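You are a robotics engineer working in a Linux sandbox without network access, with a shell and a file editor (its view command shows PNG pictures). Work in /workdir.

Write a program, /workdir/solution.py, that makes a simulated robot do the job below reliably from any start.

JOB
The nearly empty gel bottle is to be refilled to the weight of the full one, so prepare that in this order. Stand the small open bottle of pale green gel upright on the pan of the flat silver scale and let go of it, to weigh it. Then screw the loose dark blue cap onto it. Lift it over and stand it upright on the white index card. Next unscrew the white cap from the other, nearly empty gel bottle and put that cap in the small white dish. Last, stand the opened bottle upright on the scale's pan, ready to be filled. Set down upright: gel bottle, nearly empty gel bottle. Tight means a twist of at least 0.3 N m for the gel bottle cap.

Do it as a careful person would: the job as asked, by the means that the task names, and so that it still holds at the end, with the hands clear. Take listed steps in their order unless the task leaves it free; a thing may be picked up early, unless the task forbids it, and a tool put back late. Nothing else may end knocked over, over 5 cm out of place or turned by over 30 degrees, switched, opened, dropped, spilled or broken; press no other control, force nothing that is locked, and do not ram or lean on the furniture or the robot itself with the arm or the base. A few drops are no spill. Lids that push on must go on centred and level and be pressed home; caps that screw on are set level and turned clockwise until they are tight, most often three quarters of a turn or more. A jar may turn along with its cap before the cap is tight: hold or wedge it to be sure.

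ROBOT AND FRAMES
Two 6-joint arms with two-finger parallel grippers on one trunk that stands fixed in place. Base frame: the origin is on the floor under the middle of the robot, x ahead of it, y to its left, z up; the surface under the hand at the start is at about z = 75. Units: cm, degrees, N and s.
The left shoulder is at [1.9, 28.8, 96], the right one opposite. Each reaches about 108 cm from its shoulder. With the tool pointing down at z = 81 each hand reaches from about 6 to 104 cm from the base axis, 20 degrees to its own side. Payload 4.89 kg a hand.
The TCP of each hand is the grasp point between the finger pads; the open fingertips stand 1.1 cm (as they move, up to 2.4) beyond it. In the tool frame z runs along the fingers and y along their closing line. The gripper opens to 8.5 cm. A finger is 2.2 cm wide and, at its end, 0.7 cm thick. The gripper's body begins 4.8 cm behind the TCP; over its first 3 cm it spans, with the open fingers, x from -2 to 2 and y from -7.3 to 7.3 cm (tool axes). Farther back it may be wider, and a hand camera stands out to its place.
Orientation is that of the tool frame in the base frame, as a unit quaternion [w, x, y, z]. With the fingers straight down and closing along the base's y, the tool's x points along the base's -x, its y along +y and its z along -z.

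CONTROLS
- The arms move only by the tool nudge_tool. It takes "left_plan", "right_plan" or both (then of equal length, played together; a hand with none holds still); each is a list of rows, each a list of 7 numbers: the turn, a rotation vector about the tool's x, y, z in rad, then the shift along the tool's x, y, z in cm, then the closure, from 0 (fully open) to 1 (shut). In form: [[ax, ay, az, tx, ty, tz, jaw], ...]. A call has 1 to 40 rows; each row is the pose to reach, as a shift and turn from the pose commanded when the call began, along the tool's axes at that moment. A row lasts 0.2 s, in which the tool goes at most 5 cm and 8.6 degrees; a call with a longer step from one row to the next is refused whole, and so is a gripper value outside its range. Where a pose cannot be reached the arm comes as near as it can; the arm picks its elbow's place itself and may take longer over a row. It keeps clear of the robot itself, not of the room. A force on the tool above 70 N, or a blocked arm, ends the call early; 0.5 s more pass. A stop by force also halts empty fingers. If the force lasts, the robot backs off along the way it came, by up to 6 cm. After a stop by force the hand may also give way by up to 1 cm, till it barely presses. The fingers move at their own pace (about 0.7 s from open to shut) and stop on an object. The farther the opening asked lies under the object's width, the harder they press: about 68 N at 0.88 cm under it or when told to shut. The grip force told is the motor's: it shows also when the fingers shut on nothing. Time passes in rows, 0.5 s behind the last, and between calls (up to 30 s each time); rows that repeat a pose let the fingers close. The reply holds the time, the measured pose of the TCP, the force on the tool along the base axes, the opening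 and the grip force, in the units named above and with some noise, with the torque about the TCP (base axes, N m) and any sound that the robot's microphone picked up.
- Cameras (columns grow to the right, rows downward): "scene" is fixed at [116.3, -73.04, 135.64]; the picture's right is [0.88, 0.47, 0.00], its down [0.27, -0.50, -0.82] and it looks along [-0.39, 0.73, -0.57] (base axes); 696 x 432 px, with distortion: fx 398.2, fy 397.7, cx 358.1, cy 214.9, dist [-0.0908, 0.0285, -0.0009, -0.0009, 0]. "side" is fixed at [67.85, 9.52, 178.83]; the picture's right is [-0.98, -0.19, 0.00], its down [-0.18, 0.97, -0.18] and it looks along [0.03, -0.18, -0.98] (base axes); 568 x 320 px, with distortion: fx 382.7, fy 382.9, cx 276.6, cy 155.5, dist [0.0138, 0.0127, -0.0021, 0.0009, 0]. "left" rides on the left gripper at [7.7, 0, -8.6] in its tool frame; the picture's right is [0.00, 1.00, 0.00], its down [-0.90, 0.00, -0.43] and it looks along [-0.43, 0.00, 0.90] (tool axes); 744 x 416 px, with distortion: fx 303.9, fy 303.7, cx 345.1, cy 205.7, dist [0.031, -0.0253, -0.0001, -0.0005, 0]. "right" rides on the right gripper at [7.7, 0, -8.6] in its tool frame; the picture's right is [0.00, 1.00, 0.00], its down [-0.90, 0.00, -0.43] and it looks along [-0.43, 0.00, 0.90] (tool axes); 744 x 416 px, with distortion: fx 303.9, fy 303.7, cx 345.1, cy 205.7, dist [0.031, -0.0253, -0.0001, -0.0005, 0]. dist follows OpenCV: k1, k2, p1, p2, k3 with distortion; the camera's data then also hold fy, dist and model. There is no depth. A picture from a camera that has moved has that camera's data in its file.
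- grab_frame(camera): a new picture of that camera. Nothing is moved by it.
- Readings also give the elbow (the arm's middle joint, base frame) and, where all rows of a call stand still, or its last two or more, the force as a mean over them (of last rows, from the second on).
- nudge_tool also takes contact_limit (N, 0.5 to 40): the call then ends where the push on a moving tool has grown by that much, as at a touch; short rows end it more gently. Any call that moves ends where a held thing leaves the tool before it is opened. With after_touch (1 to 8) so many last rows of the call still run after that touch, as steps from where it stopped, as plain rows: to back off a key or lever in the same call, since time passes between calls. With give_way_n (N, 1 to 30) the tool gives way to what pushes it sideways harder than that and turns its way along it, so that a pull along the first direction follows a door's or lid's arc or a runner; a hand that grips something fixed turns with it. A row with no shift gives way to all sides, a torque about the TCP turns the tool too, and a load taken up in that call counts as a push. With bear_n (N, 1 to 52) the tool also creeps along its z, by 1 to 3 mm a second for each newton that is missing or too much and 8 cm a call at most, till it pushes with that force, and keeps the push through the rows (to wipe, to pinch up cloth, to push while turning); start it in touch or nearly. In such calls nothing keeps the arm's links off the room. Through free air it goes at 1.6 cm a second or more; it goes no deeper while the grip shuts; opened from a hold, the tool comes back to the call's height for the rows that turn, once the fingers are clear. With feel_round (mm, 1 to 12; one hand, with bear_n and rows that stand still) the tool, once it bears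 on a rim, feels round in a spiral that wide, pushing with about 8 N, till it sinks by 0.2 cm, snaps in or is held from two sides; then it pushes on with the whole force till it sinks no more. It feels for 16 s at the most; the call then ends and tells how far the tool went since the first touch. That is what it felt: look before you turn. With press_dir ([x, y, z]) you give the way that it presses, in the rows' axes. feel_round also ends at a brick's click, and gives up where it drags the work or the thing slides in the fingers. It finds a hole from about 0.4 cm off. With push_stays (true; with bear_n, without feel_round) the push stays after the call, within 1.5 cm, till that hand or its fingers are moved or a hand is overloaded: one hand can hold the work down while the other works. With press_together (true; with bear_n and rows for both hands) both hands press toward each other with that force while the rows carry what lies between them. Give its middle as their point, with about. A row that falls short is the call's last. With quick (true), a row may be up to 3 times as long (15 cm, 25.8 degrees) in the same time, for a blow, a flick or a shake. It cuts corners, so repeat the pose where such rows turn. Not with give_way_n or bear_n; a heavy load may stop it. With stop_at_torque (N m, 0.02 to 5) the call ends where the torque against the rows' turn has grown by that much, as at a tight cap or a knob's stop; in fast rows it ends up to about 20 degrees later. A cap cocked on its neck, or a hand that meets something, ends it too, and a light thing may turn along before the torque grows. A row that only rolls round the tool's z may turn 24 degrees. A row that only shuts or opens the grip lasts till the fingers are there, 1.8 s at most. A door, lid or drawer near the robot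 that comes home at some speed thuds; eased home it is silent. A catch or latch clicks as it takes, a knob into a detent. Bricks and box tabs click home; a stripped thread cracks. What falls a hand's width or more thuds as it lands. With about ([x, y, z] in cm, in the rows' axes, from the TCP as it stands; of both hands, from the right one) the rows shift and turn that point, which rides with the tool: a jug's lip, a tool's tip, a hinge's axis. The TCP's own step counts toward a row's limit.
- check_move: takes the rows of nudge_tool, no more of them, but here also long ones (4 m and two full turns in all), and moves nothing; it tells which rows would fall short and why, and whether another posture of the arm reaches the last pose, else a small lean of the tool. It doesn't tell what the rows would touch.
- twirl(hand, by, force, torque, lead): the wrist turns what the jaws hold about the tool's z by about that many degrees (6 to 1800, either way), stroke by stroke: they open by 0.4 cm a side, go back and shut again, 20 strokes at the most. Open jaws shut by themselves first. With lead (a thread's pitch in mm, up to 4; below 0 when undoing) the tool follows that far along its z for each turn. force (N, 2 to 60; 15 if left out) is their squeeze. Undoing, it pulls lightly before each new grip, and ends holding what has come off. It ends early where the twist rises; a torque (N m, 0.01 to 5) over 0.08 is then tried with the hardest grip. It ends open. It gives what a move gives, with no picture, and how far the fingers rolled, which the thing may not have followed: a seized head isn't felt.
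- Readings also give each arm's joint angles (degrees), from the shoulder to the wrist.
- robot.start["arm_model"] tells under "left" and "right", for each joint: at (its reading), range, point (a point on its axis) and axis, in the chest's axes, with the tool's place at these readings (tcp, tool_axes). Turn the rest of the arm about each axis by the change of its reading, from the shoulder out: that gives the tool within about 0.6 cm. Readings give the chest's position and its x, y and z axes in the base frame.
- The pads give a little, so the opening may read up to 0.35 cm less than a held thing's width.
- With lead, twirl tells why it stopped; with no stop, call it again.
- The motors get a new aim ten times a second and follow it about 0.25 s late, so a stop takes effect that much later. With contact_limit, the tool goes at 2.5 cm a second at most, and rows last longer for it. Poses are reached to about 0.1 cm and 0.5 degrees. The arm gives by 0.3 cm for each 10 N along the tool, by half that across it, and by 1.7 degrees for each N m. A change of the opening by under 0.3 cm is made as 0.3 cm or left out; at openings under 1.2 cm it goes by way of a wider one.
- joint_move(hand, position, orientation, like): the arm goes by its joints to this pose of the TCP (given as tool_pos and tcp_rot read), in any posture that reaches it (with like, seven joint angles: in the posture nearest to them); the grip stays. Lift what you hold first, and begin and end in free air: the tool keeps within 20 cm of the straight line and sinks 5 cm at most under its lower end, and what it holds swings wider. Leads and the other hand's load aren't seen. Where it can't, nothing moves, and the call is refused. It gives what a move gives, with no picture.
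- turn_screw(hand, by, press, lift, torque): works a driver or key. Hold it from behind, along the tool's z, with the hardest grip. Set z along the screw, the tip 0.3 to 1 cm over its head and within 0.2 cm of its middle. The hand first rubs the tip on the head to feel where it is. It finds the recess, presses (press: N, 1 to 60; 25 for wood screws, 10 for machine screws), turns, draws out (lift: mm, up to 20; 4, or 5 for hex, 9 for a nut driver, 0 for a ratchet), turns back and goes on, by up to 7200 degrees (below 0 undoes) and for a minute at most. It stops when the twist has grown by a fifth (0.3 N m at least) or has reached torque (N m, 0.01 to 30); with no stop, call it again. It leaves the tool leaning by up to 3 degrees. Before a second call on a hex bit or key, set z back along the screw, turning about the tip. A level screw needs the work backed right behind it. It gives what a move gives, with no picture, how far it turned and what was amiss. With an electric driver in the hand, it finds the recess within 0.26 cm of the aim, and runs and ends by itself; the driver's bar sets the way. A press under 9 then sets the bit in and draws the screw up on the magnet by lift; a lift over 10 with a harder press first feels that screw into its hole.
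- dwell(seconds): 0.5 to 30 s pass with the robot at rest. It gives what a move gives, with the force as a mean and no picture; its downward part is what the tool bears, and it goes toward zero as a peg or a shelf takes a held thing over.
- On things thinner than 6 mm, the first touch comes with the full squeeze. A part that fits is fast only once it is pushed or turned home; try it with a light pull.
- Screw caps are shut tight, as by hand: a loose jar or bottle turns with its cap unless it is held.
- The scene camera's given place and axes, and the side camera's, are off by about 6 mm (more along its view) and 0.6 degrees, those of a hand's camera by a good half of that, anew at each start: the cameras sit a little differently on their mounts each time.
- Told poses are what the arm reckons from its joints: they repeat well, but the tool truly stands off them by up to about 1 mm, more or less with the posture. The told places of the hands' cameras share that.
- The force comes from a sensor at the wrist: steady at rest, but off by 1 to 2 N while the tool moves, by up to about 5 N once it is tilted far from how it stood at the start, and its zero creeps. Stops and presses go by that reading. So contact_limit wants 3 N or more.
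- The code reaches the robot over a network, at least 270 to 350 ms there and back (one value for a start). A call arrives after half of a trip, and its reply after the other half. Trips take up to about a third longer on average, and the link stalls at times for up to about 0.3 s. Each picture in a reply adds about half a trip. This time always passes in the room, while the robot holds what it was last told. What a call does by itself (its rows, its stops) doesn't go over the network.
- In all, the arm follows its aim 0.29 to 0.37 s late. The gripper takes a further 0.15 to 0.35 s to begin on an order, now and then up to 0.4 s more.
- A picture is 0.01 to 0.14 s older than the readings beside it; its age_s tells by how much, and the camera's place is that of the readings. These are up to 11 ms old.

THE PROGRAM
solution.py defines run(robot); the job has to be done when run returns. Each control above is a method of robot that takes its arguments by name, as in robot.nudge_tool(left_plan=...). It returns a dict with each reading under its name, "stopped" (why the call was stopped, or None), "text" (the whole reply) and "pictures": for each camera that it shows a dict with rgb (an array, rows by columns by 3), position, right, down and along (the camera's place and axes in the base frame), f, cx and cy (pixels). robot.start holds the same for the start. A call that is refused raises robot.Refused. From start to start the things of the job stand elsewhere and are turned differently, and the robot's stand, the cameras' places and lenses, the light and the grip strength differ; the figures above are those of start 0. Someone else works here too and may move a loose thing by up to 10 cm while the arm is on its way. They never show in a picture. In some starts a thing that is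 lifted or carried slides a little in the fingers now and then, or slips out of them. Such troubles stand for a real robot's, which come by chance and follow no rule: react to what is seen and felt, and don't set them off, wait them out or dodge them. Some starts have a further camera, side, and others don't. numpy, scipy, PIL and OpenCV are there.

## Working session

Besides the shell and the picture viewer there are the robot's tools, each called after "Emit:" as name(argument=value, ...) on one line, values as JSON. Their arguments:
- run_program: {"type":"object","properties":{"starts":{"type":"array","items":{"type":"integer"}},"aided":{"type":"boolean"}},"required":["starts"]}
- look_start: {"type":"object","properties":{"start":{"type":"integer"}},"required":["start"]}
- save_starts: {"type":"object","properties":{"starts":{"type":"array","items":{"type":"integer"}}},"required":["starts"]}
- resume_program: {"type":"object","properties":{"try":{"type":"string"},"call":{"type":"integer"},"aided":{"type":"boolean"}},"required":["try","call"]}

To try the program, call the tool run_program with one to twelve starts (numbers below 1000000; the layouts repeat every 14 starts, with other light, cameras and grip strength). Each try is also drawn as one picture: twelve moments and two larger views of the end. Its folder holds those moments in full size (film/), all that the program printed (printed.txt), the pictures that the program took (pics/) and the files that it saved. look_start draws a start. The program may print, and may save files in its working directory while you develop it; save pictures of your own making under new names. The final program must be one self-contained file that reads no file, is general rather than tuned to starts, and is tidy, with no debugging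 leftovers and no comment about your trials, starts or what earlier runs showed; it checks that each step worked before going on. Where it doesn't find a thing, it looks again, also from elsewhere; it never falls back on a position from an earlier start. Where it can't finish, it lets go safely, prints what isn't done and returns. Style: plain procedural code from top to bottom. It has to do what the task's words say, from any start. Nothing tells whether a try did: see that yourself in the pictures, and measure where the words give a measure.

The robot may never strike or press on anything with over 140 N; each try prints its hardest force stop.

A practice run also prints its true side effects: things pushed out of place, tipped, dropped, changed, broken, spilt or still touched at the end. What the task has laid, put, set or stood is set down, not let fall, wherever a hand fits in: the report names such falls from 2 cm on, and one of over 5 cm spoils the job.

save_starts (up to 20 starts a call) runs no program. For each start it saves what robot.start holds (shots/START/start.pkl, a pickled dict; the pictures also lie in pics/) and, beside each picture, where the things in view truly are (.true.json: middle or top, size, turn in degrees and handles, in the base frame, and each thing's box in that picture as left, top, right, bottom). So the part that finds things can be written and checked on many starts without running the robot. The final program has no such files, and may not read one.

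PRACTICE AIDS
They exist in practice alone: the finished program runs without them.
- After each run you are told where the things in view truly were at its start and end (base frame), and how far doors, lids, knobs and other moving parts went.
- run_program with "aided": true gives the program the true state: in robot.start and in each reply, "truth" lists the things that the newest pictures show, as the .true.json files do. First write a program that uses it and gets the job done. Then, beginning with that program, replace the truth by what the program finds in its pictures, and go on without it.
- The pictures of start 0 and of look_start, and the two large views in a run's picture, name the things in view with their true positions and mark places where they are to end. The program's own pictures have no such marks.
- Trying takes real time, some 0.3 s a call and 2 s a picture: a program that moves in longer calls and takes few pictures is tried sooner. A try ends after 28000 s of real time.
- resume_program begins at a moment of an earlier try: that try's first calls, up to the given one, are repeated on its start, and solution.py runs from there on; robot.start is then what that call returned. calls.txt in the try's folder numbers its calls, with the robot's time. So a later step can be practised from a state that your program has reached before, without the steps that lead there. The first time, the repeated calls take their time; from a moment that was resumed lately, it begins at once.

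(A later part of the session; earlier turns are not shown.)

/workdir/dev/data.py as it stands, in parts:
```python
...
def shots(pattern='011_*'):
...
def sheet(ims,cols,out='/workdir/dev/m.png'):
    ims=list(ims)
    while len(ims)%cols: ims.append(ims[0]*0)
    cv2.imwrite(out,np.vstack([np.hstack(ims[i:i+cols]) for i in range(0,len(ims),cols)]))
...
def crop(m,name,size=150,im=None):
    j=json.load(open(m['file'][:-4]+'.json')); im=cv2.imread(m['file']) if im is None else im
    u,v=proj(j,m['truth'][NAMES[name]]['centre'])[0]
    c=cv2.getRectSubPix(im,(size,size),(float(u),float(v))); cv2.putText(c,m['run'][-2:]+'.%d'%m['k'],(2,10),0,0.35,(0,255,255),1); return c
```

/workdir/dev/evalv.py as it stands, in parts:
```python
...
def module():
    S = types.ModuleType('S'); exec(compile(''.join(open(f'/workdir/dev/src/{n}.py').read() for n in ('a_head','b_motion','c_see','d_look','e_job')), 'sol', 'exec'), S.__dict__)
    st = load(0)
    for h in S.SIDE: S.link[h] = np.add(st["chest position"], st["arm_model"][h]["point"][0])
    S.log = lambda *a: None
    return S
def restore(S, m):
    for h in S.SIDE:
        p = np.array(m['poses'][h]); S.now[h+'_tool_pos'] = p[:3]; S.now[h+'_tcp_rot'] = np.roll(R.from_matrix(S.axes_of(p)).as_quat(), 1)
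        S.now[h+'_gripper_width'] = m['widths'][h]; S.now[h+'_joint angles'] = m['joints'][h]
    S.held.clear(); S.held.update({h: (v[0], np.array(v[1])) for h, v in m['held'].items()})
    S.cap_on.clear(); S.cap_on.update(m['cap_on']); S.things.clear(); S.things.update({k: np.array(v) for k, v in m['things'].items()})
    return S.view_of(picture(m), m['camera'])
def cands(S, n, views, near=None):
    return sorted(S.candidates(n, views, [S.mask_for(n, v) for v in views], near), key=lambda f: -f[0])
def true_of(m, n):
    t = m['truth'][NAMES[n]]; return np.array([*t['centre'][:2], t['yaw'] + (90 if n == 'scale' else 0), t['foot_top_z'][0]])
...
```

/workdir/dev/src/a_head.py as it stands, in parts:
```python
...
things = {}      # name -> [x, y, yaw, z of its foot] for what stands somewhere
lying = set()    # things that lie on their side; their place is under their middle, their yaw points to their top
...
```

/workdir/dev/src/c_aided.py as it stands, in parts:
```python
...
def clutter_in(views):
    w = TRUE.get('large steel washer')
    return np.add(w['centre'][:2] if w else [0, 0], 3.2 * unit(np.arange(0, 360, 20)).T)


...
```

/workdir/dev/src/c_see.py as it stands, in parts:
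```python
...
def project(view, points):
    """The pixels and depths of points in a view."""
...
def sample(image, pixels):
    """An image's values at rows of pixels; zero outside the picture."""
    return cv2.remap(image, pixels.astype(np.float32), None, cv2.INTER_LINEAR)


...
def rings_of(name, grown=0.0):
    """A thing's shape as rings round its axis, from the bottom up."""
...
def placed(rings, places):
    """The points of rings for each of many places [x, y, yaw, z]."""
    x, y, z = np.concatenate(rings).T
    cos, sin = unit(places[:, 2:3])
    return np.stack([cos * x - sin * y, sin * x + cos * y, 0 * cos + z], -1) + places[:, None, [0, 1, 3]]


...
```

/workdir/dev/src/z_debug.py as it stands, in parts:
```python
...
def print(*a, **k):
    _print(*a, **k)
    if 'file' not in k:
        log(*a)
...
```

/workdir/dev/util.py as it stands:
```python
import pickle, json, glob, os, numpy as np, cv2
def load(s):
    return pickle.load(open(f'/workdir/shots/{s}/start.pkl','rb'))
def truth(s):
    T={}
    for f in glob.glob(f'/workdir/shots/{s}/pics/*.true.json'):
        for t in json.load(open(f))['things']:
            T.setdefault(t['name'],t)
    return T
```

```bash
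cd /workdir && cat dev/src/x_fault.py dev/src/z_debug.py; cat dev/data.py dev/ov.py dev/evall.py dev/evalv.py dev/show.sh; ls runs | tail -30
```

```text
# ---------------------------------------------------------------- practice: dropped loads
FRNG = np.random.default_rng()
FAULTS = {BLUE: 7.0, WHITE: 7.0}
if FRNG.random() < 0.5:
    FAULTS[FULL] = 3.0
_play = play
def play(hand, poses, **options):
    name = held[hand][0] if hand in held else None
    if name in FAULTS and not options and len(poses) > 3:
        heights = (poses[:, :3] + axes_of(poses) @ held[hand][1])[:, 2] - TABLE
        rows = np.nonzero(heights > FAULTS[name])[0]
        if len(rows) and (len(poses) > 8 or FRNG.random() < 0.3) and not (is_bottle(name) and len(poses) < 8):
            k = int(FRNG.choice(rows)); del FAULTS[name]
            poses = np.r_[poses, poses[[-1] * 4]][:min(k + 4, 40)]
            place, axes = measured(hand)
            turns = Rotation.from_matrix(axes.T @ axes_of(poses)).as_rotvec()
            jaw = np.where(np.arange(len(poses)) < k, closure[hand], 1 - (3.4 if not is_bottle(name) else 3.2) / FULL_OPENING)
            log('INJECT drop', name, 'row', k, 'of', len(heights), 'height', heights[k])
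            command("nudge_tool", **{hand + "_plan": np.c_[turns, (poses[:, :3] - place) @ axes, jaw].tolist()})
            set_jaws(hand, 1.6)
            check_load(hand)
            log('INJECT: still held'); raise Setback('injected')
    return _play(hand, poses, **options)


# ---------------------------------------------------------------- development wrapper
import json, traceback
np.set_printoptions(precision=2, suppress=True, linewidth=200)
TRUE = globals().get('TRUE', {})
META = []
NAMES = {FULL: 'hand gel bottle', EMPTY: 'nearly empty gel bottle', BLUE: 'gel bottle cap', WHITE: 'white gel bottle cap',
         SCALE: 'parts scale', CARD: 'index card', DISH: 'small dish'}
FITS = []
if 'candidates' in globals():
    _candidates = candidates
    def candidates(*a):
        FITS[:] = _candidates(*a)
        return FITS[:]
LOG, CALLS = open('log.txt', 'w'), open('replies.txt', 'w')
N = [0]
def log(*a):
    print('[%3d %4.0f]' % (N[0], now.get('clock', 0)), *a, file=LOG, flush=True)
_print = print
def print(*a, **k):
    _print(*a, **k)
    if 'file' not in k:
        log(*a)
_command = command
def command(control, **arguments):
    reply = _command(control, **arguments)
    N[0] += 1
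    hand = 'left' if 'left_plan' in arguments or arguments.get('hand') == 'left' or arguments.get('camera') == 'left' else 'right'
    print(N[0], control, '%.1f' % now['clock'], '>'.join(f.name for f in traceback.extract_stack()[-5:-1]), hand, pose_of(hand), 'w', now[hand + '_gripper_width'], 'g', now[hand + '_grasp_force'],
          'F', now[hand + '_wrist_force'], 'T', now[hand + '_wrist_torque'], reply.get('stopped') or '', file=CALLS, flush=True)
    for t in reply.get('truth', []):
        old = TRUE.get(t['name'])
        mine = {v: k for k, v in globals().get('NAMES', {}).items()}.get(t['name'])
        if control == 'grab_frame' and 'centre' in t and old and np.linalg.norm(np.subtract(old['centre'], t['centre'])) > 0.5:
            if mine in things and np.linalg.norm(things[mine][:2] - t['centre'][:2]) > 1.0:
                log('TRUTH CHANGED', t['name'], old['centre'], t['centre'], t.get('tilt'), 'hands', pose_of('left'), pose_of('right'))
        for h in held:
            if control == 'grab_frame' and held[h][0] == mine:
                log('load', mine, 'off', np.r_[t['centre'][:2], t['foot_top_z'][0]] - foot_of_load(h), 'tilt', t.get('tilt'))
        TRUE[t['name']] = t
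    if reply.get('stopped') and 'as much as was asked' not in reply['stopped']:
        log('STOP', control, reply['stopped'])
    for line in reply['text'].split('\n'):
        if 'sound' in line or 'heard' in line:
            log('SOUND', line)
    if control == 'grab_frame':
        cam = arguments['camera']
        META.append(dict(camera=cam, clock=now['clock'], truth={k: v for k, v in TRUE.items()}, fresh=[t['name'] for t in reply.get('truth', [])],
                         poses={h: pose_of(h).tolist() for h in SIDE}, widths={h: now[h + '_gripper_width'] for h in SIDE},
                         joints={h: now[h + '_joint angles'] for h in SIDE},
                         held={h: [v[0], v[1].tolist()] for h, v in held.items()}, cap_on=dict(cap_on), lying=sorted(lying),
                         things={k: v.tolist() for k, v in things.items()},
                         stack=[f.name for f in traceback.extract_stack()][-8:]))
    return reply
_locate = locate
def locate(name, views, near=None, *a, **k):
    place = _locate(name, views, near, *a, **k)
    t = TRUE.get(NAMES[name])
    scores = [round(float(f[0]), 2) for f in FITS]
    if place is None:
        log('NOTFOUND', name, 'pic', len(META) - 1, scores, t and t['centre'])
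    elif t and np.linalg.norm(place[:2] - t['centre'][:2]) > (1.0 if len(views) == 1 else 1.5):
        log('VISERR', name, 'pic', len(META) - 1, place[:2] - t['centre'][:2], scores)
    if META:
        META[-1].setdefault('asked', []).append([name, len(views), None if near is None else list(map(float, near)), None if place is None else list(map(float, place))])
    return place
_run = run
def run(robot):
    for t in robot.start.get('truth', []):
        TRUE[t['name']] = t
    try:
        _run(robot)
    finally:
        json.dump(META, open('meta.json', 'w'))
import json, glob, numpy as np, cv2, os
def shots(pattern='011_*'):
    out=[]
    for d in sorted(glob.glob('/workdir/runs/'+pattern)):
        if not os.path.exists(d+'/meta.json'): continue
        M=json.load(open(d+'/meta.json')); F=[f for f in sorted(glob.glob(d+'/pics/*.png')) if '/000_' not in f]
        assert len(M)==len(F),(d,len(M),len(F))
        for k,(m,f) in enumerate(zip(M,F)):
            m.update(file=f,run=d.split('/')[-1],k=k); out.append(m)
    return out
def picture(m):
    j=json.load(open(m['file'][:-4]+'.json')); j['rgb']=cv2.imread(m['file'])[:,:,::-1].copy(); return j
def sheet(ims,cols,out='/workdir/dev/m.png'):
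    ims=list(ims)
    while len(ims)%cols: ims.append(ims[0]*0)
    cv2.imwrite(out,np.vstack([np.hstack(ims[i:i+cols]) for i in range(0,len(ims),cols)]))
NAMES={"full bottle":'hand gel bottle',"nearly empty bottle":'nearly empty gel bottle',"blue cap":'gel bottle cap',"white cap":'white gel bottle cap',"scale":'parts scale',"card":'index card',"dish":'small dish'}
def proj(j,P):
    d=np.atleast_2d(P)-j['position']; z=d@j['along']; return np.c_[j['cx']+j['f']*(d@j['right'])/z, j['cy']+j['f']*(d@j['down'])/z]
def crop(m,name,size=150,im=None):
    j=json.load(open(m['file'][:-4]+'.json')); im=cv2.imread(m['file']) if im is None else im
    u,v=proj(j,m['truth'][NAMES[name]]['centre'])[0]
    c=cv2.getRectSubPix(im,(size,size),(float(u),float(v))); cv2.putText(c,m['run'][-2:]+'.%d'%m['k'],(2,10),0,0.35,(0,255,255),1); return c
"""overlay: python3 dev/ov.py out.png size name run.k [run.k ...]"""
import sys; sys.path.insert(0,'/workdir/dev')
args=sys.argv[1:]; sys.argv=sys.argv[:1]
from evalv import *
S=module()
size=int(args[0]); name=[n for n in NAMES if args[1] in n][0]; ims=[]
for rk in args[2:]:
    r,k=rk.split('.'); m=[x for x in shots('*_start'+r) if x['k']==int(k)][-1]
    view=restore(S,m); im=cv2.imread(m['file']); im2=im.copy()
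    im2[S.mask_for(name,view)==0]//=2
    near=[a[2] for a in m.get('asked',[]) if a[0]==name and a[2] is not None]
    fits=cands(S,name,[view],np.array(near[0]) if near else None)
    for i,(s,p) in enumerate(fits[:2]):
        pts=S.outline(view,S.placed(S.rings_of(name),p[None]),48,0.1)[0][0]
        for q in pts: cv2.circle(im2,tuple(int(round(x)) for x in q),0,[(0,0,255),(255,0,0)][i],-1)
    print(rk,[(round(float(s),2),np.round(p-true_of(m,name),1).tolist()) for s,p in fits[:2]])
    if size: ims+= [cv2.resize(crop(m,name,size,x),(300,300),interpolation=cv2.INTER_CUBIC) for x in (im,im2)]
    else: ims+=[im2]
sheet(ims,6 if size else 2)
import sys; sys.path.insert(0,'/workdir/dev')
ARG=sys.argv[1:]; sys.argv=sys.argv[:1]
from evalv import *
def both(S,n,view,near):
    out=[]
    for lies in (0,1):
        (S.lying.add if lies else S.lying.discard)(n); t0=time.time()
        out.append(cands(S,n,[view],near)[0]+(time.time()-t0,))
    S.lying.discard(n); return out
def lyingset():
    S=module(); rng=np.random.default_rng(0)
    for m in shots('017_*'):
        if 'subject' not in m: continue
        n,lies,place,tilt=m['subject']
        if m['truth'][NAMES[n]]['centre'][2]<70: continue
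        view=restore(S,m); S.lying.clear(); S.things.pop(n,None)
        a,b=both(S,n,view,np.array(place)+np.r_[rng.normal(0,2,2),rng.uniform(0,360),0])
        f=b if lies else a
        print(m['run'][-2:],m['k'],n[:6],'tilt',tilt,'stand %.2f lie %.2f'%(a[0],b[0]),np.round(f[1][:2]-place[:2],1),round(S.wrap(f[1][2]-place[2])) if lies else '','%.1fs'%b[2])
def one(run):
    S=module(); out=[]
    for m in shots(run)[3:]:
        if 'inspect' not in m['stack']: continue
        view=restore(S,m)
        for n,_,near,_ in m.get('asked',[]):
            if near is None or n in S.BEARERS: continue
            a,b=both(S,n,view,np.array(near)); out.append((n,run,m['k'],a[0],b[0]))
    return out
if __name__=='__main__':
    cv2.setNumThreads(1)
    if ARG[0]=='lying': lyingset()
    else:
        from multiprocessing import Pool
        runs=sorted({m['run'] for m in shots(ARG[0])})
        with Pool(2) as p: res=sum(p.map(one,runs,chunksize=1),[])
        for n in sorted({r[0] for r in res}):
            rs=sorted([r for r in res if r[0]==n],key=lambda r:-r[4]/r[3])
            print(n,len(rs),[(r[1][-2:]+'.%d'%r[2],round(r[3],2),round(r[4],2)) for r in rs[:6]])
import sys, types, time, pickle; sys.path.insert(0,'/workdir/dev')
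from data import *
from util import load
from scipy.spatial.transform import Rotation as R
def module():
    S = types.ModuleType('S'); exec(compile(''.join(open(f'/workdir/dev/src/{n}.py').read() for n in ('a_head','b_motion','c_see','d_look','e_job')), 'sol', 'exec'), S.__dict__)
    st = load(0)
    for h in S.SIDE: S.link[h] = np.add(st["chest position"], st["arm_model"][h]["point"][0])
    S.log = lambda *a: None
    return S
def restore(S, m):
    for h in S.SIDE:
        p = np.array(m['poses'][h]); S.now[h+'_tool_pos'] = p[:3]; S.now[h+'_tcp_rot'] = np.roll(R.from_matrix(S.axes_of(p)).as_quat(), 1)
        S.now[h+'_gripper_width'] = m['widths'][h]; S.now[h+'_joint angles'] = m['joints'][h]
    S.held.clear(); S.held.update({h: (v[0], np.array(v[1])) for h, v in m['held'].items()})
    S.cap_on.clear(); S.cap_on.update(m['cap_on']); S.things.clear(); S.things.update({k: np.array(v) for k, v in m['things'].items()})
    return S.view_of(picture(m), m['camera'])
def cands(S, n, views, near=None):
    return sorted(S.candidates(n, views, [S.mask_for(n, v) for v in views], near), key=lambda f: -f[0])
def true_of(m, n):
    t = m['truth'][NAMES[n]]; return np.array([*t['centre'][:2], t['yaw'] + (90 if n == 'scale' else 0), t['foot_top_z'][0]])
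def one_run(run):
    S = module(); ms = shots(run); out = []
    def note(kind, m, n, fits, dt):
        t = true_of(m, n); d = [np.linalg.norm(f[1][:2]-t[:2]) for f in fits]
        wrong = max([f[0] for f, x in zip(fits, d) if x > 2] + [0]); right = [f for f, x in zip(fits, d) if x <= 2]
        r = right[0] if right else (0, fits[0][1]); e = r[1][:2]-t[:2]; h = m['poses'][m['camera']][3]
        out.append(dict(kind=kind, run=run, k=m['k'], name=n, score=r[0], wrong=wrong, err=np.array([e@S.unit(h), e@S.unit(h+90)]), dyaw=S.wrap(r[1][2]-t[2], 180), dt=dt, cam=m['camera'], place=fits[0][1]))
    if MODE in ('all', 'survey'):
        views = [restore(S, m) for m in ms[:3]]; S.things.clear()
        for n in (S.SCALE, S.CARD, S.DISH, S.EMPTY, S.FULL, S.BLUE):
            t0 = time.time(); fits = cands(S, n, views); note('survey', ms[2], n, fits, time.time()-t0); S.things[n] = fits[0][1]
    for m in ms[3:] if MODE in ('all', 'near') else []:
        view = restore(S, m)
        for n, _, near, _ in m.get('asked', []):
            if near is None or (ONLY and ONLY not in n): continue
            t0 = time.time(); fits = cands(S, n, [view], np.array(near)); st = m['stack']
            if 'bottle' in n:
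                for f in fits[:1]: f[1][2] = S.yaw_of_bottle(n, f[1], view)
            kind = ('side' if m['poses'][m['camera']][4] < -40 else 'hover' if 'lower_onto' in st else 'loaded' if m['held'] else 'inspect') + (' on' if true_of(m, n)[3] > 75.1 else '') + (' capped' if n in m['cap_on'] else '')
            note(kind, m, n, fits, time.time()-t0)
    return out
MODE = sys.argv[1] if len(sys.argv) > 1 else 'all'; ONLY = sys.argv[2] if len(sys.argv) > 2 else ''
if __name__ == '__main__':
    from multiprocessing import Pool
    cv2.setNumThreads(1)
    runs = sorted({m['run'] for p in os.environ.get('RUNS', '011_*').split() for m in shots(p)})
    with Pool(2) as p: res = sum(p.map(one_run, runs, chunksize=1), [])
    pickle.dump(res, open('/workdir/dev/res.pkl', 'wb'))
    for key in sorted({(r['name'], r['kind']) for r in res}):
        rs = [r for r in res if (r['name'], r['kind']) == key]; g = lambda k: np.array([r[k] for r in rs]); e = g('err'); ok = g('score') > 0
        worst = min(rs, key=lambda r: r['score']-r['wrong'])
        print('%-12s %-17s n=%2d score %.2f/%.2f wrong %.2f/%.2f bad %d | err %5.2f %5.2f max %.2f | yaw %2.0f/%2.0f | %.1fs worst %s.%d %.2f %.2f' % (key[0][-12:], key[1], len(rs), g('score').min(), np.median(g('score')), np.median(g('wrong')), g('wrong').max(), (g('wrong') >= g('score')).sum(),
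              *(e[ok].mean(0) if ok.any() else (0, 0)), np.linalg.norm(e[ok], axis=1).max() if ok.any() else 0, *((np.median(abs(g('dyaw')[ok])), abs(g('dyaw')[ok]).max()) if ok.any() and 'cap' not in key[0] and key[0] != 'dish' else (0, 0)), g('dt').mean(), worst['run'][-2:], worst['k'], worst['score'], worst['wrong']))
#!/bin/bash
for d in runs/$1_start*; do echo "== ${d#*start}"; grep -v "battery\|DONE\|carry\|spot\|set down\|STOP twirl\|pinch\|holder\|job is" $d/log.txt | grep -v "load.*tilt [01]$" | sed "s/{'stopped': 'the twist at the wrist rose to the torque asked for'/TW/; s/{'stopped': 'it has come off its thread and is still held'/OFF/; s/, 'fingers rolled'//; s/, 'strokes.*//; s/  */ /g" | cut -c1-170 | tr '\n' '|' | cut -c1-${2:-900}; echo; done
012_start34
012_start35
012_start36
012_start37
012_start38
013_start32
014_start32
015_start32
016_start39
016_start40
016_start41
016_start42
016_start43
016_start44
016_start45
016_start46
016_start47
016_start48
016_start49
016_start50
017_start39
017_start41
017_start42
017_start45
018_start51
018_start52
018_start53
018_start54
018_start55
018_start56
```

```bash
cd /workdir && for s in 51 55 56; do echo == $s; cat runs/018_start$s/printed.txt | head -40; tail -40 runs/018_start$s/log.txt | cut -c1-220; done
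```

```text
== 51
Setback: the blue cap slipped out of the fingers.
Setback: the white cap slipped out of the fingers.
Setback: the dish is out of reach.
Setback: the dish is out of reach.
Setback: the dish is out of reach.
Setback: the dish is out of reach.
Setback: the dish is out of reach.
Setback: the dish is out of reach.
Setback: the dish is out of reach.
Not done: put the white cap in the dish; stand the opened bottle on the scale.
[ 69  200] Setback: the blue cap slipped out of the fingers.
[ 77  224] posture blue cap 0.93 0.47
[ 79  228] mouth 1 -1.3409947
[ 79  228] spot [82.  2. 75.] 150
[ 79  228] carry full bottle None right [ 82.08   2.02  79.9  330.     0.  ] [ 82.    2.   79.9 330.    0. ]
[ 87  248] set down full bottle [81.99  2.08 75.02] surface 75.0
[ 95  268] pinch 3.4
[104  297] holder 2.44 78.5 [2.1, -1.9, -0.8]
[119  345] cap foot [ 0.02 -0.03  8.85]
[120  364] felt [-0.08 -0.    7.99]
[121  365] wiggle -1.4 -0.3
[122  367] wiggle -0.7 -3.2
[123  368] wiggle -3.1 -1.8
[124  370] wiggle 1.7 -1.0
[125  372] wiggle -0.0 0.2
[128  406] STOP twirl the twist at the wrist rose to the torque asked for
[128  406] twirl 1000 [81.93, 2.12, 85.66] 3.47 {'stopped': 'the twist at the wrist rose to the torque asked for', 'fingers rolled': 406.0, 'strokes': 4}
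[129  408] DONE screw the blue cap onto it
[137  431] carry full bottle card right [ 81.99   2.08  81.6  330.     0.  ] [ 74.1  -27.1   81.75 360.     0.  ]
[146  456] load full bottle off [ 0.    0.03 -0.07] tilt 0
[147  460] set down full bottle [ 74.22 -27.21  75.23] surface 75.15
[153  470] DONE stand it on the card
[153  470] spot [64.  2. 75.] 150
[155  475] carry nearly empty bottle None right [ 62.7   3.2  81.6 332.5   0. ] [ 64.    2.   81.6 330.    0. ]
[162  494] set down nearly empty bottle [64.07  2.05 75.  ] surface 75.0
[168  511] pinch 3.4
[177  539] holder 2.44 78.8 [2.0, -1.6, -0.7]
[184  604] STOP twirl it has come off its thread and is still held
[184  604] twirl -1100 [64.04, 2.12, 86.57] 2.28 {'stopped': 'it has come off its thread and is still held', 'fingers rolled': -570.0, 'strokes': 4}
[186  607] DONE unscrew the white cap
[186  607] INJECT drop white cap row 10 of 17 height 8.097036436258875
[188  614] Setback: the white cap slipped out of the fingers.
[193  628] Setback: the dish is out of reach.
[193  628] Setback: the dish is out of reach.
[193  628] Setback: the dish is out of reach.
[193  628] Setback: the dish is out of reach.
[193  628] Setback: the dish is out of reach.
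[193  628] Setback: the dish is out of reach.
[193  628] Setback: the dish is out of reach.
[196  640] Not done: put the white cap in the dish; stand the opened bottle on the scale.
== 55
Setback: the blue cap slipped out of the fingers.
Setback: the white cap slipped out of the fingers.
Setback: could not get a good look at the white cap.
Setback: the white cap is not where it was.
Setback: the fingers met something on their way down to the white cap.
Setback: the white cap is not where it was.
Setback: the white cap is not where it was.
Setback: the white cap is not where it was.
Setback: the white cap is not where it was.
Not done: put the white cap in the dish; stand the opened bottle on the scale.
[269  837] posture white cap 0.7 0.63
[269  837] VISERR white cap pic 59 [25.4 35.7] [0.49, 0.56, 0.63, 0.39, 0.63]
[269  837] carry white cap dish left [  82.1    42.2    78.14 1800.     30.  ] [  94.95   -7.63   78.54 1777.5    30.  ]
[271  844] VISERR white cap pic 60 [23.3 35.8] [0.68, 0.49, 0.55, 0.61, 0.45]
[271  844] MOVED white cap [  82.8   42.2 1620.    75. ] [  80.7   42.3 1882.5   75. ]
[271  844] Setback: the white cap is not where it was.
[275  856] posture white cap 0.66 0.6
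[275  856] NOTFOUND white cap pic 62 [0.6, 0.56, 0.51, 0.59, 0.51] [57.4, 6.5, 76.6]
[277  862] posture white cap 0.62 0.64
[277  862] VISERR white cap pic 63 [25.6 35.8] [0.64, 0.43, 0.57, 0.46, 0.43]
[277  862] MOVED white cap [  80.7   42.3 1882.5   75. ] [  83.    42.3 1882.5   75. ]
[279  868] posture white cap 0.75 0.56
[279  868] VISERR white cap pic 64 [25.3 44.3] [0.55, 0.61, 0.75, 0.62, 0.62]
[279  868] MOVED white cap [  83.    42.3 1882.5   75. ] [  82.7   50.8 1882.5   75. ]
[281  874] posture white cap 0.7 0.67
[281  874] VISERR white cap pic 65 [20.4 43.7] [0.65, 0.65, 0.61, 0.67, 0.58]
[281  874] MOVED white cap [  82.7   50.8 1882.5   75. ] [  77.8   50.2 2070.    75. ]
[283  880] posture white cap 0.69 0.63
[283  880] VISERR white cap pic 66 [20.7 44. ] [0.57, 0.45, 0.46, 0.59, 0.63]
[283  880] carry white cap dish left [  78.1    49.8    78.14 2250.     30.  ] [  94.85   -7.73   78.54 2137.5    30.  ]
[285  887] VISERR white cap pic 67 [21.  41.9] [0.63, 0.47, 0.5, 0.39, 0.36]
[285  887] MOVED white cap [  78.1   50.5 2070.    75. ] [  78.4   48.4 2347.5   75. ]
[285  887] Setback: the white cap is not where it was.
[289  900] posture white cap 0.77 0.6
[289  900] VISERR white cap pic 69 [25.5 44.2] [0.77, 0.51, 0.59, 0.62, 0.48]
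[289  900] MOVED white cap [  78.4   48.4 2347.5   75. ] [  82.9   50.7 2347.5   75. ]
[291  906] posture white cap 0.61 0.64
[291  906] VISERR white cap pic 70 [20.5 39.2] [0.64, 0.62, 0.59, 0.58, 0.58]
[291  906] MOVED white cap [  82.9   50.7 2347.5   75. ] [  77.9   45.7 2610.    75. ]
[293  912] posture white cap 0.72 0.65
[293  912] VISERR white cap pic 71 [23.  35.4] [0.65, 0.63, 0.51, 0.64, 0.46]
[293  912] MOVED white cap [  77.9   45.7 2610.    75. ] [  80.4   41.9 2880.    75. ]
[295  919] posture white cap 0.74 0.57
[295  919] VISERR white cap pic 72 [25.5 35.8] [0.6, 0.74, 0.49, 0.6, 0.49]
[295  919] MOVED white cap [  80.4   41.9 2880.    75. ] [  82.9   42.3 2880.    75. ]
[295  919] carry white cap dish left [  82.21   42.21   78.14 2887.5    30.  ] [  94.85   -7.73   78.54 2857.5    30.  ]
[297  926] VISERR white cap pic 73 [26.4 40.9] [0.55, 0.58, 0.66, 0.41, 0.58]
[297  926] MOVED white cap [  82.9   42.3 2880.    75. ] [  83.8   47.4 2880.    75. ]
[297  926] Setback: the white cap is not where it was.
[298  930] Not done: put the white cap in the dish; stand the opened bottle on the scale.
== 56
Setback: the blue cap slipped out of the fingers.
Setback: the blue cap has fallen off.
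Setback: the white cap slipped out of the fingers.
Setback: the white cap has fallen off.
Setback: the dish is out of reach.
Setback: the dish is out of reach.
Setback: the dish is out of reach.
Setback: the dish is out of reach.
Setback: the dish is out of reach.
Setback: the dish is out of reach.
Not done: put the white cap in the dish; stand the opened bottle on the scale.
[126  372] set down blue cap [ 73.98 -12.98  74.7 ] surface 75.0
[131  386] posture blue cap 1.0 0.5
[133  390] mouth 1 -1.3088667
[133  390] spot [80. -2. 75.] 150
[133  390] carry full bottle None right [ 73.99  -1.    79.9  330.     0.  ] [ 80.   -2.   79.9 330.    0. ]
[140  411] set down full bottle [80.03 -1.94 74.96] surface 75.0
[146  428] pinch 3.4
[157  460] holder 2.44 64.5 [3.0, -1.3, 0.9]
[174  512] cap foot [0.03 0.07 8.01]
[175  514] wiggle -0.6 0.6
[176  515] wiggle -0.6 0.3
[177  517] wiggle -3.4 -0.6
[178  518] wiggle 2.2 0.5
[179  520] wiggle 0.5 0.1
[182  554] STOP twirl the twist at the wrist rose to the torque asked for
[182  554] twirl 1000 [80.02, -1.91, 85.54] 3.48 {'stopped': 'the twist at the wrist rose to the torque asked for', 'fingers rolled': 405.0, 'strokes': 4}
[183  556] DONE screw the blue cap onto it
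[191  579] carry full bottle card right [ 80.03  -1.94  81.6  330.     0.  ] [ 75.6  -39.8   81.75 352.5    0.  ]
[198  602] load full bottle off [-0.07  0.   -0.  ] tilt 1
[199  606] set down full bottle [ 75.59 -39.72  75.23] surface 75.15
[205  615] DONE stand it on the card
[205  615] spot [57. -1. 75.] 150
[207  621] carry nearly empty bottle None right [55.6  1.3 81.6 72.   0. ] [ 57.   -1.   81.6 -30.    0. ]
[215  647] set down nearly empty bottle [57.05 -1.01 74.91] surface 75.0
[221  664] pinch 3.4
[230  691] holder 2.44 64.2 [2.6, -1.0, 1.7]
[235  753] STOP twirl it has come off its thread and is still held
[235  753] twirl -1100 [57.16, -1.07, 86.57] 2.29 {'stopped': 'it has come off its thread and is still held', 'fingers rolled': -570.0, 'strokes': 4}
[237  756] DONE unscrew the white cap
[237  756] INJECT drop white cap row 1 of 17 height 11.979907928468535
[238  758] SOUND heard: thud
[239  760] Setback: the white cap slipped out of the fingers.
[246  773] Setback: the white cap has fallen off.
[251  789] Setback: the dish is out of reach.
[251  789] Setback: the dish is out of reach.
[251  789] Setback: the dish is out of reach.
[251  789] Setback: the dish is out of reach.
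[251  789] Setback: the dish is out of reach.
[251  789] Setback: the dish is out of reach.
[254  800] Not done: put the white cap in the dish; stand the opened bottle on the scale.
```

```bash
cd /workdir && export OMP_NUM_THREADS=1 OPENBLAS_NUM_THREADS=1; cat > dev/w1.py <<'E'
import sys; sys.path.insert(0,'/workdir/dev')
from data import *
ims=[]
for m in shots('018_*'):
    if any(a[0]=='white cap' for a in m.get('asked',[])) and 'white gel bottle cap' in m['fresh']:
        t=m['truth']['white gel bottle cap']
        print(m['run'],m['k'],t['centre'],t.get('tilt'),m['stack'][-4:-2], np.round(m['poses'][m['camera']],0))
        ims.append(cv2.resize(crop(m,'white cap',100),(200,200),interpolation=cv2.INTER_CUBIC))
sheet(ims[:32],8)
E
python3 dev/w1.py
```

```text
018_start52 30 [66.2, 2.4, 76.0] 0 ['inspect', 'glance'] [65. -2. 91. -0.  0.]
018_start52 31 [66.2, 2.4, 76.0] 0 ['inspect', 'glance'] [67.  6. 91. 75. -0.]
018_start52 32 [66.2, 2.4, 76.0] 0 ['is_still_there', 'glance'] [66.  2. 90. 28. 15.]
018_start52 34 [91.3, -7.1, 76.4] 0 ['inspect', 'glance'] [92. -7. 92. 13. 10.]
018_start53 30 [81.0, 3.0, 76.0] 0 ['is_still_there', 'glance'] [ 81.   3.  90. -19.  15.]
018_start53 32 [95.3, 5.4, 76.4] 0 ['inspect', 'glance'] [ 94.   6.  91. -18.  20.]
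018_start54 40 [75.7, -7.3, 76.2] 90 ['inspect', 'glance'] [ 76. -15.  91.  -0.   0.]
018_start54 41 [75.7, -7.3, 76.2] 90 ['inspect', 'glance'] [77. -4. 91. 75. -0.]
018_start54 42 [75.7, -7.3, 76.2] 90 ['is_still_there', 'glance'] [ 76.  -7.  89. -64.  -0.]
018_start54 44 [90.4, -11.3, 76.5] 90 ['inspect', 'glance'] [ 91. -11.  92.  11.  10.]
018_start55 30 [57.4, 6.5, 76.6] 180 ['inspect', 'glance'] [64. 10. 91. -0.  0.]
018_start55 31 [57.4, 6.5, 76.6] 180 ['inspect', 'glance'] [ 59.   5. 105.  75.  -0.]
018_start55 32 [57.4, 6.5, 76.6] 180 ['inspect', 'glance'] [61.  6. 91.  0. -0.]
018_start55 33 [57.4, 6.5, 76.6] 180 ['inspect', 'glance'] [ 56.  11. 104. -75.   0.]
018_start55 34 [57.4, 6.5, 76.6] 180 ['inspect', 'glance'] [ 52.   6. 104.  -0.   0.]
018_start55 40 [57.4, 6.5, 76.6] 180 ['inspect', 'survey'] [ 72. -45. 108.  20.   0.]
018_start55 41 [57.4, 6.5, 76.6] 180 ['inspect', 'glance'] [67. 31. 98. 35. 30.]
018_start55 43 [57.4, 6.5, 76.6] 180 ['inspect', 'glance'] [86. 42. 91.  0.  0.]
018_start55 44 [57.4, 6.5, 76.6] 180 ['inspect', 'glance'] [84. 54. 91. 75.  0.]
018_start55 45 [57.4, 6.5, 76.6] 180 ['inspect', 'glance'] [82. 46. 91.  0.  0.]
018_start55 46 [57.4, 6.5, 76.6] 180 ['inspect', 'glance'] [ 81.  38.  91. -75.  -0.]
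018_start55 47 [57.4, 6.5, 76.6] 180 ['is_still_there', 'glance'] [78. 42. 90.  0. 30.]
018_start55 49 [57.4, 6.5, 76.6] 180 ['inspect', 'glance'] [82. 42. 91. -0. -0.]
018_start55 50 [57.4, 6.5, 76.6] 180 ['is_still_there', 'glance'] [77. 42. 90.  7. 30.]
018_start55 52 [57.4, 6.5, 76.6] 180 ['inspect', 'glance'] [81. 43. 91.  8.  0.]
018_start55 53 [57.4, 6.5, 76.6] 180 ['inspect', 'glance'] [ 77.  37. 104.  82.  -0.]
018_start55 54 [57.4, 6.5, 76.6] 180 ['inspect', 'glance'] [87. 43. 91.  8.  0.]
018_start55 55 [57.4, 6.5, 76.6] 180 ['inspect', 'glance'] [ 80.  39.  91. -67.  -0.]
018_start55 56 [57.4, 6.5, 76.6] 180 ['is_still_there', 'glance'] [78. 42. 89. -0. 30.]
018_start55 58 [57.4, 6.5, 76.6] 180 ['inspect', 'glance'] [82. 42. 91. -0.  0.]
018_start55 59 [57.4, 6.5, 76.6] 180 ['inspect', 'glance'] [84. 46. 91. 75. -0.]
018_start55 60 [57.4, 6.5, 76.6] 180 ['is_still_there', 'glance'] [82. 42. 89. -0. 30.]
018_start55 62 [57.4, 6.5, 76.6] 180 ['inspect', 'glance'] [85. 42. 91. -0.  0.]
018_start55 63 [57.4, 6.5, 76.6] 180 ['inspect', 'glance'] [ 80.  38. 104.  75.   0.]
018_start55 64 [57.4, 6.5, 76.6] 180 ['inspect', 'glance'] [87. 42. 91.  0. -0.]
018_start55 65 [57.4, 6.5, 76.6] 180 ['inspect', 'glance'] [ 84.  47.  91. -75.   0.]
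018_start55 66 [57.4, 6.5, 76.6] 180 ['inspect', 'glance'] [82. 50. 91. -0.  0.]
018_start55 67 [57.4, 6.5, 76.6] 180 ['is_still_there', 'glance'] [78. 50. 89. 90. 30.]
018_start55 69 [57.4, 6.5, 76.6] 180 ['inspect', 'glance'] [82. 48. 91. -0.  0.]
018_start55 70 [57.4, 6.5, 76.6] 180 ['inspect', 'glance'] [84. 54. 91. 75. -0.]
018_start55 71 [57.4, 6.5, 76.6] 180 ['inspect', 'glance'] [82. 46. 91.  0.  0.]
018_start55 72 [57.4, 6.5, 76.6] 180 ['inspect', 'glance'] [ 81.  38.  91. -75.  -0.]
018_start55 73 [57.4, 6.5, 76.6] 180 ['is_still_there', 'glance'] [82. 42. 90.  8. 30.]
```

View /workdir/dev/m.png

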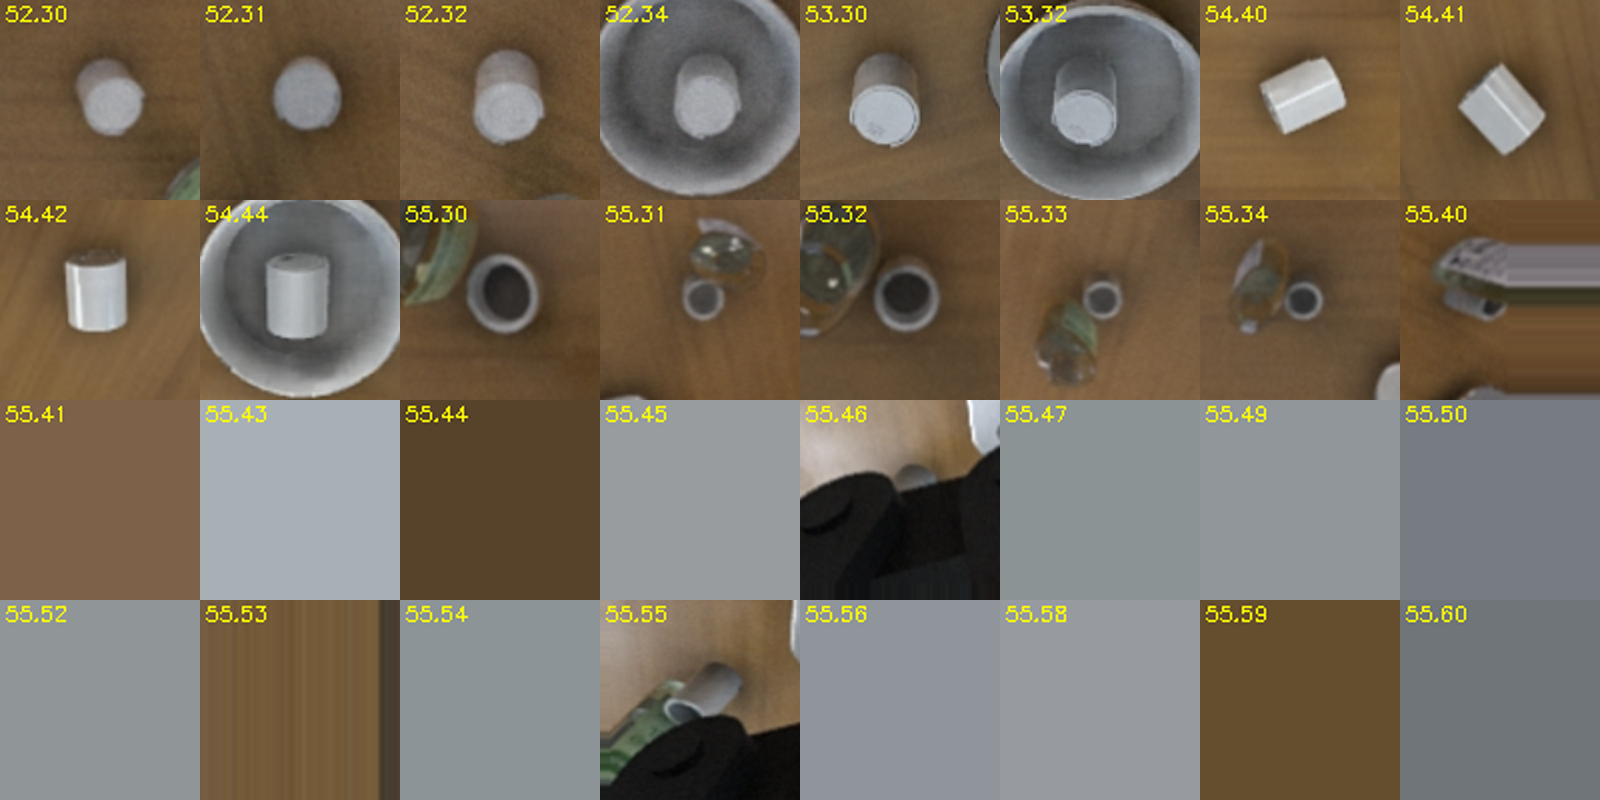

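```bash
cd /workdir && export OMP_NUM_THREADS=1 OPENBLAS_NUM_THREADS=1; sed -i "s/S.cap_on.clear(); S.cap_on.update(m\['cap_on'\]);/S.cap_on.clear(); S.cap_on.update(m['cap_on']); S.lying.clear(); S.lying.update(m.get('lying', []));/" dev/evalv.py; cat > dev/w2.py <<'E'
import sys; sys.path.insert(0,'/workdir/dev')
from evalv import *
np.set_printoptions(precision=2,suppress=True,linewidth=200)
S=module()
ms=shots('018_start55')
for m in ms[30:35]:
    view=restore(S,m); S.lying.clear()
    t=true_of(m,S.WHITE); t[3]=75
    fits=cands(S,S.WHITE,[view],t+[2,2,0,0])
    print(m['k'],[(round(float(s),2),np.round(p-t,1)[:2].tolist()) for s,p in fits])
    p=[p for s,p in fits if np.linalg.norm(p[:2]-t[:2])<1]
    if p:
        for g in (-1.0,-0.7,-0.45,-0.25,-0.12,0,0.2,0.4):
            r=S.placed([S.rings_of(S.WHITE,g)[-1]],p[0][None])
            print('   ',g,np.median(S.sample(view['colours'],S.project(view,r)[0])[0],0))
# clutter
views=[restore(S,m) for m in ms[:3]]; restore(S,ms[3])
c=S.clutter_in(views)
im=np.zeros((800,1200,3),np.uint8)
for x,y in c: cv2.circle(im,(int(600-y*8),int(1000-x*8)),2,(255,255,255),-1)
for n,p in S.things.items(): cv2.putText(im,n[:5],(int(600-p[1]*8),int(1000-p[0]*8)),0,0.5,(0,255,255),1)
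cv2.imwrite('dev/m.png',im)
E
python3 dev/w2.py
```

```text
30 [(0.55, [-0.1, 0.3]), (0.1, [0.6, 0.6]), (0.08, [-3.9, 0.2]), (0.05, [8.8, 8.8]), (0.03, [12.2, 8.3])]
    -1.0 [-0.52  0.07  0.07]
    -0.7 [-0.56  0.07  0.06]
    -0.45 [-0.46  0.04  0.05]
    -0.25 [0.11 0.01 0.02]
    -0.12 [0.36 0.02 0.03]
    0 [0.09 0.08 0.1 ]
    0.2 [-0.3   0.22  0.33]
    0.4 [-0.24  0.23  0.36]
31 [(0.73, [-0.1, -0.1]), (0.3, [-0.5, -0.1]), (0.07, [1.0, 1.0]), (0.04, [-5.2, -9.3]), (0.02, [12.2, 5.1])]
    -1.0 [-0.3   0.05  0.07]
    -0.7 [-0.25  0.04  0.07]
    -0.45 [-0.11  0.04  0.06]
    -0.25 [0.12 0.05 0.08]
    -0.12 [0.15 0.07 0.11]
    0 [0.09 0.11 0.16]
    0.2 [-0.08  0.19  0.28]
    0.4 [-0.18  0.24  0.38]
32 [(0.54, [-0.3, 0.2]), (0.1, [1.2, 0.6]), (0.04, [8.9, 5.8]), (0.03, [10.4, 5.1]), (0.02, [12.5, 5.4])]
    -1.0 [-0.7   0.05  0.06]
    -0.7 [-0.69  0.05  0.08]
    -0.45 [-0.56  0.03  0.05]
    -0.25 [0.07 0.01 0.03]
    -0.12 [0.23 0.02 0.04]
    0 [0.08 0.07 0.11]
    0.2 [-0.24  0.19  0.31]
    0.4 [-0.26  0.23  0.36]
33 [(0.61, [0.1, 0.3]), (0.21, [0.6, 0.6]), (0.17, [-8.1, 9.4]), (0.16, [-0.6, -0.9]), (0.03, [-6.9, 7.0])]
    -1.0 [-0.35  0.04  0.06]
    -0.7 [-0.32  0.03  0.06]
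    -0.45 [-0.17  0.03  0.05]
    -0.25 [0.1  0.03 0.06]
    -0.12 [0.18 0.04 0.08]
    0 [0.1  0.07 0.13]
    0.2 [-0.11  0.15  0.23]
    0.4 [-0.18  0.2   0.29]
34 [(0.5, [-0.2, 0.2]), (0.5, [-0.2, 0.2]), (0.5, [-0.2, 0.2]), (0.09, [1.3, 0.7]), (0.02, [8.5, 8.7])]
    -1.0 [-0.53  0.02  0.02]
    -0.7 [-0.47  0.01  0.02]
    -0.45 [-0.25 -0.    0.  ]
    -0.25 [0.07 0.   0.02]
    -0.12 [0.21 0.02 0.04]
    0 [0.12 0.06 0.09]
    0.2 [-0.1   0.15  0.21]
    0.4 [-0.17  0.19  0.28]
```

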